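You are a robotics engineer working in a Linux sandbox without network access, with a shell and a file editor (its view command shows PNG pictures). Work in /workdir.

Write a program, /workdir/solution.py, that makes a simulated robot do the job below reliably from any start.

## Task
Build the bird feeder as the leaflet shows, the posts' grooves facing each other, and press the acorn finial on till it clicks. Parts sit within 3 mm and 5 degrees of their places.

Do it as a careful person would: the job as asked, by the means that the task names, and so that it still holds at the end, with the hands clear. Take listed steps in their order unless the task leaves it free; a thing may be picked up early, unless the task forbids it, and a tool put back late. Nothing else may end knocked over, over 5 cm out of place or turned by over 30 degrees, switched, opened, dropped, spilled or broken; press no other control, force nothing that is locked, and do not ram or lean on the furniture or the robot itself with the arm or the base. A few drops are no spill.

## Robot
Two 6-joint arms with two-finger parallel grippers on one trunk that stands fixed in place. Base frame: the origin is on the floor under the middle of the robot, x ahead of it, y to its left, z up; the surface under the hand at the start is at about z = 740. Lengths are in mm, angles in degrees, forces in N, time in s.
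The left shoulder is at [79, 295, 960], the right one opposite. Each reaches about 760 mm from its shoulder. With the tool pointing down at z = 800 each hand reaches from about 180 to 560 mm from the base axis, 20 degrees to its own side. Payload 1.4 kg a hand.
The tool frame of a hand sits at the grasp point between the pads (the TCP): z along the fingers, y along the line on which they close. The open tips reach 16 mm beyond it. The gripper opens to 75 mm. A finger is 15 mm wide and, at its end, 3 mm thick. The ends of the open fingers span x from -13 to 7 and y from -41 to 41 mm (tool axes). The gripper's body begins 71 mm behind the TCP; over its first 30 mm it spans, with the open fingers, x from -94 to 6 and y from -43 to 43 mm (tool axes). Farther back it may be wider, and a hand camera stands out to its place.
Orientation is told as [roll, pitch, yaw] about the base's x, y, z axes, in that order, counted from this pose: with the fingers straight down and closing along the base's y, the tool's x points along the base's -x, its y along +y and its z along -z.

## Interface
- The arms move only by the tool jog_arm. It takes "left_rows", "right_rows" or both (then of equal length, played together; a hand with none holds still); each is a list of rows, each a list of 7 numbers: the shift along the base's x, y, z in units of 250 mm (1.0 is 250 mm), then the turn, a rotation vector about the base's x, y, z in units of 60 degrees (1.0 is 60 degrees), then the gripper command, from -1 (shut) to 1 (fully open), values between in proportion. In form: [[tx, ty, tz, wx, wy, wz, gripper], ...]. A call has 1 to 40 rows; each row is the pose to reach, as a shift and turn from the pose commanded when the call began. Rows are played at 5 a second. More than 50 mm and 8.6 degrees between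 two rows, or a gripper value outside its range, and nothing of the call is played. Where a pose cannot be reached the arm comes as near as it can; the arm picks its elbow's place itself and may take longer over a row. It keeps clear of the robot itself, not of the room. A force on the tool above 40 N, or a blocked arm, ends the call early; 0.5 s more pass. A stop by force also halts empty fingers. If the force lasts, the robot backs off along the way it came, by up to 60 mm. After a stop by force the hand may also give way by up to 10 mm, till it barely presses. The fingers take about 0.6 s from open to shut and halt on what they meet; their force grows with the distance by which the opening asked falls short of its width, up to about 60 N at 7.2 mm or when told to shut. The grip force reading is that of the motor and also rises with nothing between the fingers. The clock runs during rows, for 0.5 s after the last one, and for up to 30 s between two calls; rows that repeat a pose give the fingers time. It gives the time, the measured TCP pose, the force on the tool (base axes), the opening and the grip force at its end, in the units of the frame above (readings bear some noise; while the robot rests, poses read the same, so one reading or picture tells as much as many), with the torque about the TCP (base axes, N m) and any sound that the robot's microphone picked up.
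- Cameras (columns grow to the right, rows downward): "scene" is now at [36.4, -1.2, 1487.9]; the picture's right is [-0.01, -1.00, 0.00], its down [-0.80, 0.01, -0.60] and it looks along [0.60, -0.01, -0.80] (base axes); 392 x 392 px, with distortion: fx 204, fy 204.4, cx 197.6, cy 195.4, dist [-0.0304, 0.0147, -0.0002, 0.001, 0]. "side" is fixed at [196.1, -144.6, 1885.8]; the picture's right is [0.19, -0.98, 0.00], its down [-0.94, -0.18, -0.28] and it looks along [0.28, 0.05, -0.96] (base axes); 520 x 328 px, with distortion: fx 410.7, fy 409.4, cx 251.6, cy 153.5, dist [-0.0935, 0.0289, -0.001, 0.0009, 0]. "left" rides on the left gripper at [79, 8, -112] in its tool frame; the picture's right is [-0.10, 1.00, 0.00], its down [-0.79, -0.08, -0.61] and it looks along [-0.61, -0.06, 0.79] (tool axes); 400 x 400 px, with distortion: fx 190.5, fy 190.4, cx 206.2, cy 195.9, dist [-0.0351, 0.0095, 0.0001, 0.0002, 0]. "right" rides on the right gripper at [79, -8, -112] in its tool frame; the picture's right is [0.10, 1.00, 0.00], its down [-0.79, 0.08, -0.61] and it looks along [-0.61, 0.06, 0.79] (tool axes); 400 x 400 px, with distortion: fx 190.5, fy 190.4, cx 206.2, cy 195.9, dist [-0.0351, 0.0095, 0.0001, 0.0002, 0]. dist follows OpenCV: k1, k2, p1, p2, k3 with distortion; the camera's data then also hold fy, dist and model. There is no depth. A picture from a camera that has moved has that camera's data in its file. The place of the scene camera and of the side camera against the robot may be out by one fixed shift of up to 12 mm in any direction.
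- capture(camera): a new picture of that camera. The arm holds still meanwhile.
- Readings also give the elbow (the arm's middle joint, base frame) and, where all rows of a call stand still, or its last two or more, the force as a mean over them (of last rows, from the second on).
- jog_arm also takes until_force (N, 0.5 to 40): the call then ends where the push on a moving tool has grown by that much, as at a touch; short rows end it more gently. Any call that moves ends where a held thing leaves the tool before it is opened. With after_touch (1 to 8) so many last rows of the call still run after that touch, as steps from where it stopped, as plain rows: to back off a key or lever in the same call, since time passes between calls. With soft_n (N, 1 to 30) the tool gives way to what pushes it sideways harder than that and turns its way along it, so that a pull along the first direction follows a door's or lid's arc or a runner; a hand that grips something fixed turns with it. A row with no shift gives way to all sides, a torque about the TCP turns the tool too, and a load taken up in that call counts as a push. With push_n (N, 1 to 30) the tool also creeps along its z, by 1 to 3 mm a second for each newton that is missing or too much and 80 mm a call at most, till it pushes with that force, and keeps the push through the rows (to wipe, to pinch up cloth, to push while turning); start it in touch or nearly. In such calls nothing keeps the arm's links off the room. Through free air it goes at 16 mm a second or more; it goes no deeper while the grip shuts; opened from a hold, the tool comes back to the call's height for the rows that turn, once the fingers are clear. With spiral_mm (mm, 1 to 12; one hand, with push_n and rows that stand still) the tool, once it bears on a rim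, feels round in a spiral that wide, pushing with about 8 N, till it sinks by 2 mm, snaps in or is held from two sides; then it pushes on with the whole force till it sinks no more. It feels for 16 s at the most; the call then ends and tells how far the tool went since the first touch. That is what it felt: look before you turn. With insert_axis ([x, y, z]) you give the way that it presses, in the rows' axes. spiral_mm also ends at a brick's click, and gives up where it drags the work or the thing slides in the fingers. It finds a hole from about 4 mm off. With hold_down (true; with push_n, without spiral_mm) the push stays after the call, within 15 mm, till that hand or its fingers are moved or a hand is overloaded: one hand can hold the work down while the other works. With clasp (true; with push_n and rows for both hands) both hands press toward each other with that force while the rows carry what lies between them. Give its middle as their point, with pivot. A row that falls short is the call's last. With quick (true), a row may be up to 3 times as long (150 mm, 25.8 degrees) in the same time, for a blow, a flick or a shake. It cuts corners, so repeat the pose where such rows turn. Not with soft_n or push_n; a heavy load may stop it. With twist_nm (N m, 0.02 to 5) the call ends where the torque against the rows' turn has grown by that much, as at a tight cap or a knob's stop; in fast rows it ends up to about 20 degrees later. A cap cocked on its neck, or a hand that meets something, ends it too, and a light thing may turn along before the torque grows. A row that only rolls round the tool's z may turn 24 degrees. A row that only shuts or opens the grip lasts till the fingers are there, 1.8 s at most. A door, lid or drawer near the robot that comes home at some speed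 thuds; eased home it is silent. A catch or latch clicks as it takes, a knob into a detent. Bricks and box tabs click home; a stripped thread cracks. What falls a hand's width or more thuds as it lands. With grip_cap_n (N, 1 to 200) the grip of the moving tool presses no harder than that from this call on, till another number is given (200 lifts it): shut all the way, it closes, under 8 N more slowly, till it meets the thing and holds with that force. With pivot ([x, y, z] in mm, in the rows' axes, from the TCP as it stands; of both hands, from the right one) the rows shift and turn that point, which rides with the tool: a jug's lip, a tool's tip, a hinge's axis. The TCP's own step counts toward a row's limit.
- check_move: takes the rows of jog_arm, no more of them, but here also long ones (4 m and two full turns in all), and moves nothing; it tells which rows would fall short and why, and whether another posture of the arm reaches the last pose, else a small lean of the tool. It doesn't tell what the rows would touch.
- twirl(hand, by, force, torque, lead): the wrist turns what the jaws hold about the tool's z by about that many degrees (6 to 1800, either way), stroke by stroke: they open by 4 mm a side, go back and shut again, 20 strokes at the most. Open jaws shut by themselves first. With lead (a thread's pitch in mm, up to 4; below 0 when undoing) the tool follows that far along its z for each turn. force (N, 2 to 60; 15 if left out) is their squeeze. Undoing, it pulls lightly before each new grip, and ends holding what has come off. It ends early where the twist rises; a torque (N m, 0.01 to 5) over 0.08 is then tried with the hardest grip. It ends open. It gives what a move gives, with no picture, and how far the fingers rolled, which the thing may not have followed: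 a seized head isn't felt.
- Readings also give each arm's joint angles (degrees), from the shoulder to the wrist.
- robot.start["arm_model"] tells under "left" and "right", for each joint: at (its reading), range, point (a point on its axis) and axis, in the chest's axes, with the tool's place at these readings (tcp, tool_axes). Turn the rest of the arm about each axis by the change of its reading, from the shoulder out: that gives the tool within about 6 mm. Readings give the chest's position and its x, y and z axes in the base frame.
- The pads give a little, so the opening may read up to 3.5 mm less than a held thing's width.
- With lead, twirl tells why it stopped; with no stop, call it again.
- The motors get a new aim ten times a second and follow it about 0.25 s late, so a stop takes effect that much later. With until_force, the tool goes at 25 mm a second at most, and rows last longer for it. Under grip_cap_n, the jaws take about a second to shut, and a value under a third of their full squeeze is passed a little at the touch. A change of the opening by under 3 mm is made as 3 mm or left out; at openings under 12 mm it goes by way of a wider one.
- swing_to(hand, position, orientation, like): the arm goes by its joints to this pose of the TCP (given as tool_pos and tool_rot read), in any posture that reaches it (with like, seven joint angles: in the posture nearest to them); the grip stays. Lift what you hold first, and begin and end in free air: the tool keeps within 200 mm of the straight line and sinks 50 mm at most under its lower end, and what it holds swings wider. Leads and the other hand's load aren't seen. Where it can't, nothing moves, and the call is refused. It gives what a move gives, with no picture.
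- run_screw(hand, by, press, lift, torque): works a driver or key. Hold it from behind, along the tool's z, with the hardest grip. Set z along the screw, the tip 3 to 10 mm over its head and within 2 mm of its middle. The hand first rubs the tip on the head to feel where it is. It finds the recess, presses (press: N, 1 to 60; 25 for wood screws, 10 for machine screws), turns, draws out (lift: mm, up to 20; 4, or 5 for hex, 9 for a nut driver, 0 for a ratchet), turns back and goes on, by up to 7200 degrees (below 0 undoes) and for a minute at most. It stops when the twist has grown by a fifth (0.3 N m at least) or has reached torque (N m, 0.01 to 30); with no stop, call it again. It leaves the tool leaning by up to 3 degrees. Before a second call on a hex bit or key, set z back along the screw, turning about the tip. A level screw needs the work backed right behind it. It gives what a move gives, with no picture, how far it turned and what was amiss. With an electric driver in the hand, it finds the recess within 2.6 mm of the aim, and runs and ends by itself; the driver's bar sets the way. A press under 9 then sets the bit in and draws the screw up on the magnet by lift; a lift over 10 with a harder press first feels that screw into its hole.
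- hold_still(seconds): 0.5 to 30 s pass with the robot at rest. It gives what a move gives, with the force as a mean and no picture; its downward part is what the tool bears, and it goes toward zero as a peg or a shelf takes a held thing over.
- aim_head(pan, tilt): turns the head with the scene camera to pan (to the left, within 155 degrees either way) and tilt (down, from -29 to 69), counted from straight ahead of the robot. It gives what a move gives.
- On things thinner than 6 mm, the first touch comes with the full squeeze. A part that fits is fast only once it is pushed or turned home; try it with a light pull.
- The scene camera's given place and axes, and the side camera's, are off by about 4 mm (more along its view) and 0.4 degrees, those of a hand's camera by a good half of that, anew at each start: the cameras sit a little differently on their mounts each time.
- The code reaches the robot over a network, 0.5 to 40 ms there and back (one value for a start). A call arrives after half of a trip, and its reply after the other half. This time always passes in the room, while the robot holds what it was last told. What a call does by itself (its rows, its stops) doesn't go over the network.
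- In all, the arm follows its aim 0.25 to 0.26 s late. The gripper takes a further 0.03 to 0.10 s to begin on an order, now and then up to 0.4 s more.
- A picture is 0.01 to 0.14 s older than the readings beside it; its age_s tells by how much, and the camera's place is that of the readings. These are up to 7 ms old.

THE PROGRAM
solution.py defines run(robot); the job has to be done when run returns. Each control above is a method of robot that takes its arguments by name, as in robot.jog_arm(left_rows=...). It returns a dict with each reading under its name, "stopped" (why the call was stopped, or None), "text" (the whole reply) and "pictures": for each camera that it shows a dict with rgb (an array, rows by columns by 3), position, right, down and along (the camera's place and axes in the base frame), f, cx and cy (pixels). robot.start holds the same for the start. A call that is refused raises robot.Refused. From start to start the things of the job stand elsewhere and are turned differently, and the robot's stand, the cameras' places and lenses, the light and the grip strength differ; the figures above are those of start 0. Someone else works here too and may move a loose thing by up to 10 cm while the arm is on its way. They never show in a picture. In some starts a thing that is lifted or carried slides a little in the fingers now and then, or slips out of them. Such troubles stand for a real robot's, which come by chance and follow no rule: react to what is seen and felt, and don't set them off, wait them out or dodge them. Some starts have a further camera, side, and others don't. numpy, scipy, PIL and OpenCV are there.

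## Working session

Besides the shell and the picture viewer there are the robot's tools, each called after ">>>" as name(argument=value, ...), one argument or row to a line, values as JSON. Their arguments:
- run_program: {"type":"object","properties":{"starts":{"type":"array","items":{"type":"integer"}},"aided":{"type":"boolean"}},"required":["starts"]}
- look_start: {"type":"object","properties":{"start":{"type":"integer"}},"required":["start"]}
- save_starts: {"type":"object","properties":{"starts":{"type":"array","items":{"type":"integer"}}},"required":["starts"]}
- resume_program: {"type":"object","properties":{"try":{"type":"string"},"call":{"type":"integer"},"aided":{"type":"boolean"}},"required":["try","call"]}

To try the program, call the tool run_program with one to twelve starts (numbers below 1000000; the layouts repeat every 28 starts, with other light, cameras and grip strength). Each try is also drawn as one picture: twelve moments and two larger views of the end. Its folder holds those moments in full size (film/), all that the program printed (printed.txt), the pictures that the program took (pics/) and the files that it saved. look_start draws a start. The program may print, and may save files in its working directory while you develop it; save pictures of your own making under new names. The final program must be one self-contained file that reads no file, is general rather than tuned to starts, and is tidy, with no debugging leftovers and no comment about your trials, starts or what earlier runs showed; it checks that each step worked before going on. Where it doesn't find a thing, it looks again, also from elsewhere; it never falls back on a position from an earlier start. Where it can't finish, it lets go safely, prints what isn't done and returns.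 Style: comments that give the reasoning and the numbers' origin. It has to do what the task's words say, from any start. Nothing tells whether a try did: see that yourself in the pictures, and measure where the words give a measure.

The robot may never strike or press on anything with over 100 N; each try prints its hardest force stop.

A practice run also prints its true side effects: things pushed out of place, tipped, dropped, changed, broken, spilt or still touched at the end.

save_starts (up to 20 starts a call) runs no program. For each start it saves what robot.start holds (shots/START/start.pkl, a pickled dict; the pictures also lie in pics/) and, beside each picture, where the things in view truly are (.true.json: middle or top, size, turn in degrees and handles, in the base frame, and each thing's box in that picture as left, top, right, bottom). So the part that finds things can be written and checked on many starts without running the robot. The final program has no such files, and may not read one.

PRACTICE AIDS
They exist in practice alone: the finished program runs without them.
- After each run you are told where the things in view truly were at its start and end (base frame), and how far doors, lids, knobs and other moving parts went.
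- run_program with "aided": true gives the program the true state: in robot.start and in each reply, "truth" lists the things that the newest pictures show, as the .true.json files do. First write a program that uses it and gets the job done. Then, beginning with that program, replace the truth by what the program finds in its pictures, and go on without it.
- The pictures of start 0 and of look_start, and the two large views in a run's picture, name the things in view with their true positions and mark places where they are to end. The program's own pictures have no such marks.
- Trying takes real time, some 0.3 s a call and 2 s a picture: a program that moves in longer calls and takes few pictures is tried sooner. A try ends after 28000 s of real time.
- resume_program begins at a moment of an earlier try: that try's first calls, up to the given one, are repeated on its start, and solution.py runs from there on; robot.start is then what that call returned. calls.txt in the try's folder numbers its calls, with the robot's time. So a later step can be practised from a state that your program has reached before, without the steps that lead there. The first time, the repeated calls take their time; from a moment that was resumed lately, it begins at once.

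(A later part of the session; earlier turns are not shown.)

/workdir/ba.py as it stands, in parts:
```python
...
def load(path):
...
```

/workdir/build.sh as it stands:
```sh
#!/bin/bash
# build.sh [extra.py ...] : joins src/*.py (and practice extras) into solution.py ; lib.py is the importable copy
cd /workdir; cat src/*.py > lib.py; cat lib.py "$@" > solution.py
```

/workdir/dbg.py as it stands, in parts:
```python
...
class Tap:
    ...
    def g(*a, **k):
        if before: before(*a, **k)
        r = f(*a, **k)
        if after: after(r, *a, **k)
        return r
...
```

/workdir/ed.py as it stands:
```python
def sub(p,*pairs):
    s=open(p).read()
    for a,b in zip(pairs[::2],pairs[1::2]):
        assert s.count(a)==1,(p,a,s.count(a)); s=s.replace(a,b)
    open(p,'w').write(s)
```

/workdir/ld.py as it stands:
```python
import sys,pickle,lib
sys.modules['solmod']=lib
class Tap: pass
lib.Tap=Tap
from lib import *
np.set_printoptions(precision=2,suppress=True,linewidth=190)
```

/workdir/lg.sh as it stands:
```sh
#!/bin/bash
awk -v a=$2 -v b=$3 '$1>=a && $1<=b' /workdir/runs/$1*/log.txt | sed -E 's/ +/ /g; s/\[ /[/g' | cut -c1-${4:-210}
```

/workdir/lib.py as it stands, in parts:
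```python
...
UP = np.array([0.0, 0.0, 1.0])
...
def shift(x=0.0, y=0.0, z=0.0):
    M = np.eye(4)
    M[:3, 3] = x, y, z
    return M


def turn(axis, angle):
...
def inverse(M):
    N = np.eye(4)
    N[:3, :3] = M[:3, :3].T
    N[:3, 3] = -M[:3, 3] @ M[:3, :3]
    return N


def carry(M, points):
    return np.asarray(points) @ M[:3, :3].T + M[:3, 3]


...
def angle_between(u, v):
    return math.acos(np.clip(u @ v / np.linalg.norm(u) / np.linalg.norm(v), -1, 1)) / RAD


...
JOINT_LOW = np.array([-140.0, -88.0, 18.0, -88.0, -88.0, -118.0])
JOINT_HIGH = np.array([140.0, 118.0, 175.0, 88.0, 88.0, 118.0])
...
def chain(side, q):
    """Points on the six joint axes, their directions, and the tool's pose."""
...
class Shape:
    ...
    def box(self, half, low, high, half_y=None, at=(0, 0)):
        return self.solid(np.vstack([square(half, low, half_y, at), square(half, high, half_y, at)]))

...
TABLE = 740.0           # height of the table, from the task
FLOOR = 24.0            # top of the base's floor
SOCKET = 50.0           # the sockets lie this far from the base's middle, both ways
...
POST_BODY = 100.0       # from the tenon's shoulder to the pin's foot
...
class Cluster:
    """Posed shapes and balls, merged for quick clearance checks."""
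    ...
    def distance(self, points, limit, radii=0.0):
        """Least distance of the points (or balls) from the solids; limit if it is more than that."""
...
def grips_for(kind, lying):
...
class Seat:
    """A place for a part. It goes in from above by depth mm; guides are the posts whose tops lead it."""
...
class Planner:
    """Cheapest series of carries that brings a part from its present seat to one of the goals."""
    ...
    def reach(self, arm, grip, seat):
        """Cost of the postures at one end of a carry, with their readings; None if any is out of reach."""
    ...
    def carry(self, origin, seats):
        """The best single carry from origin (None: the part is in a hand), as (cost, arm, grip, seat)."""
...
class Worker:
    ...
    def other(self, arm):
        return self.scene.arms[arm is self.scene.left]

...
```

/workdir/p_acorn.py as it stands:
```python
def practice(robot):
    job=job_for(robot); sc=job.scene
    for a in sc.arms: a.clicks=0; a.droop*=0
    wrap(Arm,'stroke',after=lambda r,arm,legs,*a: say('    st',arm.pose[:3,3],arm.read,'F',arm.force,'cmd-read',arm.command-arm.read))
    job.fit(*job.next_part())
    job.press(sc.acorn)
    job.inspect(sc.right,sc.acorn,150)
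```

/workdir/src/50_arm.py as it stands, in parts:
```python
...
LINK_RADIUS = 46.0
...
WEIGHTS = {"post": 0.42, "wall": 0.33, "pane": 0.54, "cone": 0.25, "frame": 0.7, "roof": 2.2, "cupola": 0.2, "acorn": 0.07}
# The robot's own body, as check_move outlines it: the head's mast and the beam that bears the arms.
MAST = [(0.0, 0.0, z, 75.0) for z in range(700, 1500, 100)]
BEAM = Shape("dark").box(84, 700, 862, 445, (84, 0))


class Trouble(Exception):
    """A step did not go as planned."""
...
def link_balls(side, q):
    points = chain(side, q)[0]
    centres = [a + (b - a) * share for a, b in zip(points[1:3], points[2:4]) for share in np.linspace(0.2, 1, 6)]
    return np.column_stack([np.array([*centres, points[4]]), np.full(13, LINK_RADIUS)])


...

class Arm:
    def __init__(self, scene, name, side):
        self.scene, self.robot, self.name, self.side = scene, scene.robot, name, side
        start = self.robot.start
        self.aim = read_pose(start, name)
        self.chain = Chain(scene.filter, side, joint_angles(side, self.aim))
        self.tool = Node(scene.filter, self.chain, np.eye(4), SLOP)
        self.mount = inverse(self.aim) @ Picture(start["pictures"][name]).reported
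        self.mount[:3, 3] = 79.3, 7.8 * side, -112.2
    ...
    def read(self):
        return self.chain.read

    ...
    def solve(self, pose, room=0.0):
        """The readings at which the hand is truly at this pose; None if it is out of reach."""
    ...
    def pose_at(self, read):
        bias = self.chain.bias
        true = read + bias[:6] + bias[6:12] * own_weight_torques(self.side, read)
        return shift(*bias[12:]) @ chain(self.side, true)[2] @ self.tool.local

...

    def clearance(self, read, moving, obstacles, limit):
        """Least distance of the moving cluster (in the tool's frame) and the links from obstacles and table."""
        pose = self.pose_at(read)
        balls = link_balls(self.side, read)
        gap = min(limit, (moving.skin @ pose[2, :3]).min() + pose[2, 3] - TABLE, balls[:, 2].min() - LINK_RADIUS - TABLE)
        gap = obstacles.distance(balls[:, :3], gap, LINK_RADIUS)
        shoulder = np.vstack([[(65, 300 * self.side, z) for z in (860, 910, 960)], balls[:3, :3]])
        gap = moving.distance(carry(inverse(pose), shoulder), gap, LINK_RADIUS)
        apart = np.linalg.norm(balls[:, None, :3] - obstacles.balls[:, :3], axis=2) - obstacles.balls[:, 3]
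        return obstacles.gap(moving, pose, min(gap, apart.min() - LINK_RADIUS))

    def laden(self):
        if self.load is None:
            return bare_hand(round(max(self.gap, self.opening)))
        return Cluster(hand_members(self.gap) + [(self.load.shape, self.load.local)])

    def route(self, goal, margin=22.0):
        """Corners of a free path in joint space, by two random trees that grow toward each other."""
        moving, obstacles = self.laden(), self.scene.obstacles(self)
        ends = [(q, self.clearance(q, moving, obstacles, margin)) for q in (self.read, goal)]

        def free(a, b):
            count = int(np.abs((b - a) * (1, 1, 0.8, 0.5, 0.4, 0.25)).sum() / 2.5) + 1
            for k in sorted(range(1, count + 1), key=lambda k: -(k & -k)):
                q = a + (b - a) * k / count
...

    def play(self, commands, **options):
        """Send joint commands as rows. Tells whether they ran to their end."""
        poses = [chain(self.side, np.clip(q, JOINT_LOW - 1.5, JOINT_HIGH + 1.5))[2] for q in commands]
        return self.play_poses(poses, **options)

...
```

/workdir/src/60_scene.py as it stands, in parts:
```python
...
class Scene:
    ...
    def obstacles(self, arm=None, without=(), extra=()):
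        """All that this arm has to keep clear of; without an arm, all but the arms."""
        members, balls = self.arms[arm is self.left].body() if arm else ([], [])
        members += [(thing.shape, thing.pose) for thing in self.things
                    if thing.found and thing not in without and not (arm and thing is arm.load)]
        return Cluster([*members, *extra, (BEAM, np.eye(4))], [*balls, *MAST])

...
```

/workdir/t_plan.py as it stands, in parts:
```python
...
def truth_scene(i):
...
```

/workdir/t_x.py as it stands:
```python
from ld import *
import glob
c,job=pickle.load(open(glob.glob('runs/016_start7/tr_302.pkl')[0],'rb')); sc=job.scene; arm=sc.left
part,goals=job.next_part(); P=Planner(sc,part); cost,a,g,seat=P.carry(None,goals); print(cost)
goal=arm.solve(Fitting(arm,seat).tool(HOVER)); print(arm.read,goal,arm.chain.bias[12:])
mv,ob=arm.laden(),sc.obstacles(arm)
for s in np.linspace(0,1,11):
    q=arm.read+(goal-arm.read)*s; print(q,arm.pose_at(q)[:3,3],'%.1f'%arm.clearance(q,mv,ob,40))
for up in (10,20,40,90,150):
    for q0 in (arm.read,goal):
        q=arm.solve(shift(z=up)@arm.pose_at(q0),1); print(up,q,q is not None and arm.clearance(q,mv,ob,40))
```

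```bash
cd /workdir && python3 - <<'E'
from ed import sub
s=open('src/50_arm.py').read()
a=s.index('    def clearance(self, read, moving'); b=s.index('    def laden(self)')
s=s[:a]+'''    def clearance(self, read, moving, obstacles, limit):
        """Least distance of the moving cluster (in the tool's frame) and the links from all else."""
        # The robot keeps clear of itself by its readings; the room is seen through the cameras.
        as_read, balls = chain(self.side, read)[2], link_balls(self.side, read)
        gap = moving.distance(carry(inverse(as_read), balls[:3, :3]), limit, LINK_RADIUS)
        gap = TRUNK.gap(moving, as_read, gap)
        pose, centres = self.pose_at(read), balls[:, :3] + self.chain.bias[12:]
        gap = min(gap, (moving.skin @ pose[2, :3]).min() + pose[2, 3] - TABLE, centres[:, 2].min() - LINK_RADIUS - TABLE)
        if len(obstacles.balls):
            apart = np.linalg.norm(centres[:, None] - obstacles.balls[:, :3], axis=2) - obstacles.balls[:, 3]
            gap = min(gap, apart.min() - LINK_RADIUS)
        return obstacles.gap(moving, pose, obstacles.distance(centres, gap, LINK_RADIUS))

'''+s[b:]
a=s.index('    def route(self, goal'); b=s.index('    def play(self, commands')
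s=s[:a]+'''    def route(self, goal):
        for margin in (22.0, 14.0, 8.0):
            corners = Router(self, goal, margin).corners()
            if corners:
                return corners
        raise Trouble(f"no free path for the {self.name} arm")

'''+s[b:]
a=s.index('class Arm:')
s=s[:a]+'''class Router:
    """A free path in joint space, by two random trees that grow toward each other."""

    WEIGHT = np.array([1.0, 1.0, 0.8, 0.5, 0.4, 0.25])   # how far each joint swings the hand

    def __init__(self, arm, goal, margin):
        self.arm, self.margin, self.rng = arm, margin, arm.scene.rng
        self.moving, self.obstacles = arm.laden(), arm.scene.obstacles(arm)
        self.ends = arm.read, goal
        self.gaps = [arm.clearance(q, self.moving, self.obstacles, margin) for q in self.ends]

    def clear(self, q):
        # Near its ends a path may be as tight as they are.
        tight = [gap - 1.5 + self.margin / 44 * np.abs(q - end).max() for end, gap in zip(self.ends, self.gaps)]
        return self.arm.clearance(q, self.moving, self.obstacles, self.margin) >= min(self.margin, *tight)

    def between(self, a, b):
        return np.linspace(a, b, int(np.abs(b - a) @ self.WEIGHT / 2.5) + 2)[1:]

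    def grow(self, tree, target):
        """Add a branch toward the target, as far as it is free. Tells whether it got there."""
        stem = min(tree, key=lambda node: np.abs(node[0] - target) @ self.WEIGHT)
        steps = self.between(stem[0], target)
        free = list(itertools.takewhile(self.clear, steps))
        tree.append((free[-1], stem) if free else stem)
        return len(free) == len(steps)

    def samples(self):
        """Postures to try: straight over both ends first, then ever farther afield."""
        poses = [self.arm.pose_at(q) for q in self.ends]
        for up, k in itertools.product((40, 90, 150), (0, 1)):
            yield k, self.arm.solve(shift(z=up) @ poses[k], 1)
        for attempt in range(240):
            k = attempt % 2
            if attempt % 6 < 4:
                yield k, self.arm.solve(shift(*self.rng.normal((0, 0, 90), 60)) @ poses[k], 1)
            else:
                wander = self.rng.normal((0, -12, -5, 0, 0, 0), 8 + attempt / 5)
                along = self.ends[0] + (self.ends[1] - self.ends[0]) * self.rng.random()
                yield k, np.clip(along + wander, JOINT_LOW + 2, JOINT_HIGH - 2)

    def corners(self):
        trees = [[(q, None)] for q in self.ends]
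        for k, sample in itertools.chain([(0, self.ends[0])], self.samples()):
            if sample is not None:
                self.grow(trees[k], sample)
                if self.grow(trees[1 - k], trees[k][-1][0]):
                    return self.straightened([tree[-1] for tree in trees])
        return None

    def straightened(self, tips):
        path = []
        for node in tips:
            path.reverse()
            while node:
                path.append(node[0])
                node = node[1]
        corners, at = [], 0
        while at < len(path) - 1:
            at = next(k for k in range(len(path) - 1, at, -1)
                      if k == at + 1 or all(map(self.clear, self.between(path[at], path[k]))))
            corners.append(path[at])
        return corners


'''+s[a:]
open('src/50_arm.py','w').write(s)
sub('src/50_arm.py','''# The robot's own body, as check_move outlines it: the head's mast and the beam that bears the arms.
MAST = [(0.0, 0.0, z, 75.0) for z in range(700, 1500, 100)]
BEAM = Shape("dark").box(84, 700, 862, 445, (84, 0))
''','''# The robot's own body, as check_move outlines it: the beam that bears the arms, their feet, the head's mast.
TRUNK = Cluster([(Shape("dark").box(84, 700, 862, 445, (84, 0)), np.eye(4))],
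                [(65, y, z, LINK_RADIUS) for y in (-300, 300) for z in (860, 910, 960)]
                + [(0, 0, z, 75) for z in range(900, 1500, 100)])
''')
sub('src/60_scene.py','''Cluster([*members, *extra, (BEAM, np.eye(4))], [*balls, *MAST])''','''Cluster([*members, *extra], balls)''')
E
./build.sh dbg.py p_acorn.py; cat >> t_x.py <<'E'
import time
for k in range(4):
    t=time.time(); r=arm.route(goal); print('%.1fs'%(time.time()-t),[arm.pose_at(q)[:3,3].round() for q in r])
E
python3 t_x.py | tail -4
```

```text
1.6s [array([263., 140., 830.]), array([487., 106., 997.]), array([ 435.,  -22., 1012.])]
0.9s [array([249.,  65., 799.]), array([206., 107., 915.]), array([ 435.,  -22., 1102.]), array([ 435.,  -22., 1012.])]
0.7s [array([284.,  68., 782.]), array([210., 104., 815.]), array([229.,  83., 843.]), array([ 354.,   16., 1276.]), array([ 435.,  -22., 1012.])]
1.1s [array([273.,  56., 779.]), array([210.,  71., 813.]), array([384., 240., 981.]), array([ 435.,  -22., 1052.]), array([ 435.,  -22., 1012.])]
```

>>> resume_program(
  try="013_start7",
  call=287,
)

```text
start 7: the program ran to its end; ended at 642 s after 27 calls; force stops 0; side effects: feeder finial is still touched; picture: runs/017_start7/film.png
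truly, at the start (base frame, mm): feeder base middle [455.0, -34.0, 758.0], turned 90.0 degrees; seed cone middle [276.0, -154.0, 758.0], turned -120.0 degrees; grooved post middle [504.0, 402.0, 813.0], turned -72.0 degrees; grooved post middle [523.0, 345.0, 813.0], turned -72.0 degrees; grooved post middle [542.0, 288.0, 813.0], turned -72.0 degrees; grooved post middle [560.0, 231.0, 813.0], turned -72.0 degrees; port wall middle [349.0, 340.0, 797.0], turned 0.0 degrees; window pane middle [349.0, 220.0, 797.0], turned 0.0 degrees; port wall middle [349.0, 280.0, 797.0], turned 0.0 degrees; window pane middle [350.0, 160.0, 797.0], turned 0.0 degrees; top frame middle [307.0, -393.0, 746.0], turned 65.0 degrees; feeder roof middle [523.0, -449.0, 787.0], turned -107.0 degrees; round cupola roof middle [516.0, -296.0, 749.0], turned -120.0 degrees; acorn finial middle [292.0, 61.0, 752.0], turned -137.0 degrees; panel rack middle [349.0, 250.0, 754.0], turned -90.0 degrees; post rack middle [532.0, 316.0, 753.0], turned -72.0 degrees
truly, at the end (base frame, mm): feeder base middle [455.0, -34.0, 758.0], turned 90.0 degrees; grooved post middle [504.0, -84.0, 811.0], turned 90.0 degrees; grooved post middle [404.0, -84.0, 811.0], turned 0.0 degrees; window pane middle [455.0, -84.0, 813.0], turned -1.0 degrees; feeder roof middle [454.0, -33.0, 915.0], turned -90.0 degrees; round cupola roof middle [454.0, -33.0, 943.0], turned -81.0 degrees; acorn finial middle [453.0, -34.0, 1003.0], turned -179.0 degrees; leaflet middle [755.0, -61.0, 873.0], turned -91.0 degrees; panel rack middle [349.0, 250.0, 754.0], turned -90.0 degrees; post rack middle [532.0, 316.0, 753.0], turned -72.0 degrees
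resumed /workdir/runs/013_start7/ck_12cupola.key 1.0
TROUBLE 302 the base is not where it was
TROUBLE 306 the base is not where it was
TROUBLE 310 the base is not where it was
 File "solution.py", line 2030, in g
    r = f(*a, **k)
  File "solution.py", line 1984, in fit
    self.seat(arm, seat)
    ~~~~~~~~~^^^^^^^^^^^
  File "solution.py", line 2030, in g
    r = f(*a, **k)
  File "solution.py", line 1849, in seat
    seen = self.watch(arm, seat)
  File "solution.py", line 1827, in watch
    raise Missing(seat.parent.root)
solmod.Missing: the base is not where it was

calls 314 pics 10 sim 642 real 85 cpu 7
```

```bash
cd /workdir && ./lg.sh 017 299 400 200 | grep -v -E "confirm (base|acorn) True|^ *[0-9]+ [0-9.]+ line"
```

```text
 299 587.9 grip 0 gap 21.6 
 300 589.4 st [283.7 67.1 786.3] [-39.7 27.1 117.2 34.6 3.6 85.9] F [-0.4 -0.3 -1.6] cmd-read [0. -0.3 -0.7 0.4 0. 0. ]
 300 589.4 SEAT acorn [442.6 -28.5 952.1]
 301 598.3 travel l [433.4 -27.8 1005.3] q [-56.5 24.5 119.6 -58.9 55.5 -2.2] err [-0. -0.1 0.1 -0.8 -0.3 -0.5] droop [0. 0. 0. -0.2 0. 0. ]
 302 598.3 pic 3 roof:335/0.73/3 cupol:394/0.69/6 acorn:160/0.96/3 rel [0.4 -0.5 31.3] [-1.4 -0.3 0.3] F [0.9 0.8 0.8] gap 21.6
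 302 598.3 confirm base False rel [0.4 -0.5 31.3] [-1.4 -0.3 0.3] F [0.9 0.8 0.8] gap 21.6 doubt [0.36, 0.13, 0.18, 0.35, 0.29, 0.61]
 302 598.3 TROUBLE the base is not where it was
 302 598.3 RELOCATE base
 303 605.9 travel l [183.7 513.7 992.3] q [56.5 5. 96.5 77.9 -0.2 -1.1] err [-0.4 0.3 0.3 0. 0.2 -0.1] droop [0. 0. 0. -0.2 0. 0. ]
 304 605.9 pic 4 panel:270/0.89/1 post :213/0.99/3 
 304 605.9 find base True 0.92 [443.6 -28.7 758. ] -0
 304 605.9 SEAT acorn [442.9 -28.1 952.3]
 305 612.8 travel l [433.6 -27.1 1008.4] q [-56.4 23.8 119.9 -58.8 55. -1.7] err [-0. 0.3 -0.2 -0.6 0.1 0. ] droop [0. 0. 0. -0.1 0. 0. ]
 306 612.8 pic 5 cupol:410/0.67/2 acorn:160/0.96/1 rel [0.4 -1.1 33.8] [-0.9 -0.2 -0. ] F [0.3 0.2 0.4] gap 21.6
 306 612.8 confirm base False rel [0.4 -1.1 33.8] [-0.9 -0.2 -0. ] F [0.3 0.2 0.4] gap 21.6 doubt [0.39, 0.17, 0.15, 0.3, 0.24, 0.81]
 306 612.8 TROUBLE the base is not where it was
 306 612.8 RELOCATE base
 307 620.4 travel l [182.3 512.4 992.1] q [56.6 5.1 96.6 78.3 -0. -0.9] err [-0.4 0.1 0.2 -0.4 0. -0.2] droop [0. 0. 0. -0.1 0. 0. ]
 308 620.4 pic 6 panel:270/0.89/0 post :213/0.99/1 
 308 620.4 find base True 0.93 [443.6 -28.6 758. ] -0
 308 620.4 SEAT acorn [443. -28.1 952.3]
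 309 627.4 travel l [434.4 -28. 1007.9] q [-56.3 24.1 119.8 -59. 54.9 -1.4] err [-0.1 -0. -0. -0.3 0.2 -0.1] droop [0. 0. 0. -0.1 0. 0. ]
 310 627.4 pic 7 cupol:404/0.62/2 acorn:160/0.96/0 rel [0.3 0.2 33.7] [-0.5 -0.2 -0.1] F [-0.4 0.4 0.3] gap 21.6
 310 627.4 confirm base False rel [0.3 0.2 33.7] [-0.5 -0.2 -0.1] F [-0.4 0.4 0.3] gap 21.6 doubt [0.37, 0.16, 0.13, 0.26, 0.22, 0.8]
 310 627.4 TROUBLE the base is not where it was
 310 627.4 RELOCATE base
 311 635.0 travel l [184.4 511.2 991.8] q [56. 5. 96.8 78. 0.1 -0.5] err [0.1 0.3 0. -0.1 -0.1 -0.6] droop [0. 0. 0. -0.1 0. -0.1]
 312 635.0 pic 8 panel:270/0.89/0 post :213/1.00/0 
 312 635.0 find base True 0.94 [443.6 -28.7 758. ] -0
 312 635.0 SEAT acorn [443. -28.1 952.3]
 313 642.1 travel l [433. -28.2 1007.5] q [-56.6 24.1 120. -59.3 55.2 -1.2] err [0.1 -0. -0.2 -0. -0.1 -0.1] droop [0. 0. 0. -0.1 0. -0.1]
 314 642.1 pic 9 cupol:400/0.67/1 acorn:160/0.96/0 rel [1. 0.2 32.9] [-0.3 -0.1 -0. ] F [0.6 0.5 1. ] gap 21.6
 314 642.1 confirm base False rel [1. 0.2 32.9] [-0.3 -0.1 -0. ] F [0.6 0.5 1. ] gap 21.6 doubt [0.35, 0.16, 0.12, 0.24, 0.2, 0.8]
```

```bash
cd /workdir && ./build.sh && cat > t_x.py <<'E'
from t_plan import *
job=truth_scene(0); sc=job.scene
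P=Planner(sc,sc.panels[0]); G=[g for g in grips_for('wall',False) if g.cost==0]
def strain(pose):
    out=[]
    for k in range(4):
        seat=Seat(None,pose@turn('z',90*k)@shift(0,SOCKET,FLOOR),POST_BODY)
        out.append(min(((P.reach(a,g,seat) or (99,))[0],a.name[0],angle_between(g.pose[:3,2],-UP)) for a in sc.arms for g in G))
    return max(out)
t=time.time()
for y in (0,-60):
  for yaw in (0,15,30,45,60,75):
    print(y,'%3d'%yaw,' '.join('%5.1f%s%2.0f'%strain(shift(x,y,740)@turn('z',yaw)) for x in range(320,601,30)))
print(time.time()-t)
import ld
c,j=pickle.load(open('runs/013_start7/ck_05post.pkl','rb')); print([p.grooves.round(1) for p in j.scene.posts])
c,j=pickle.load(open('runs/013_start7/ck_01cone.pkl','rb')); print([p.grooves.round(1) for p in j.scene.posts])
E
python3 t_x.py
```

```text
0   0   0.7l25   0.8r25   0.9r30   1.0r35   1.3r40   1.6r50   2.1r60   2.8r70  99.0l 0  99.0l 0
0  15   0.6r25   0.6r25   0.7l30   0.8l30   0.9l35   1.0l40   1.3l45   1.6l55   2.0l65   2.5l70
0  30   0.5r25   0.5r25   0.6l25   0.6l30   0.7l30   0.7l35   0.9l40   1.1l45   1.3l50   1.6l60
0  45   0.5r25   0.5r25   0.5l25   0.5r25   0.6r30   0.6l30   0.7l35   0.8l40   1.0l45   1.2l50
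0  60   0.5l25   0.5l25   0.6r25   0.6r30   0.7r30   0.7r35   0.9r40   1.1r45   1.3r50   1.6r60
0  75   0.6l25   0.6l25   0.7r30   0.8r30   0.9r35   1.0r40   1.3r45   1.6r55   2.0r65   2.5r70
-60   0   0.7r20   0.8r25   0.9r25   1.0r30   1.2r20   1.6r45   2.1r55   2.9l75  99.0l 0  99.0l 0
-60  15   0.6l25   0.6l30   0.7l30   0.8l35   0.9l40   1.2l45   1.5l55   1.8l60   2.2l65   2.6l75
-60  30   0.5l25   0.6l30   0.6l30   0.6l30   0.7l35   0.8l40   1.0l45   1.2l50   1.5l55   1.8l65
-60  45   0.5l25   0.5l30   0.6l30   0.6l30   0.6l35   0.7l35   0.8l40   0.9l45   1.1l50   1.3l55
-60  60   0.6l25   0.6l30   0.6l30   0.7l30   0.7l35   0.8l40   0.9l40   1.0r40   1.3r50   1.5r55
-60  75   0.6r15   0.6r25   0.7r25   0.8r30   0.8r30   1.0r35   1.2r40   1.5r50   2.0r60   2.5r70
4.659951448440552
[array([ 36. ,   0. , -10.9, -90.3]), array([ 50.7,  15. , -29.7, -66.4]), array([ 35. ,  82.4, -18.3, -52.3]), array([  4.3,  37.2, -80.5, -37.4])]
[array([ 1.3,  0. , -1.2, -6.7]), array([ 0.3,  0. , -6.4, -8.2]), array([ 0. ,  0. , -2.1, -6.9]), array([ 0. ,  0. , -3. , -2.2])]
```

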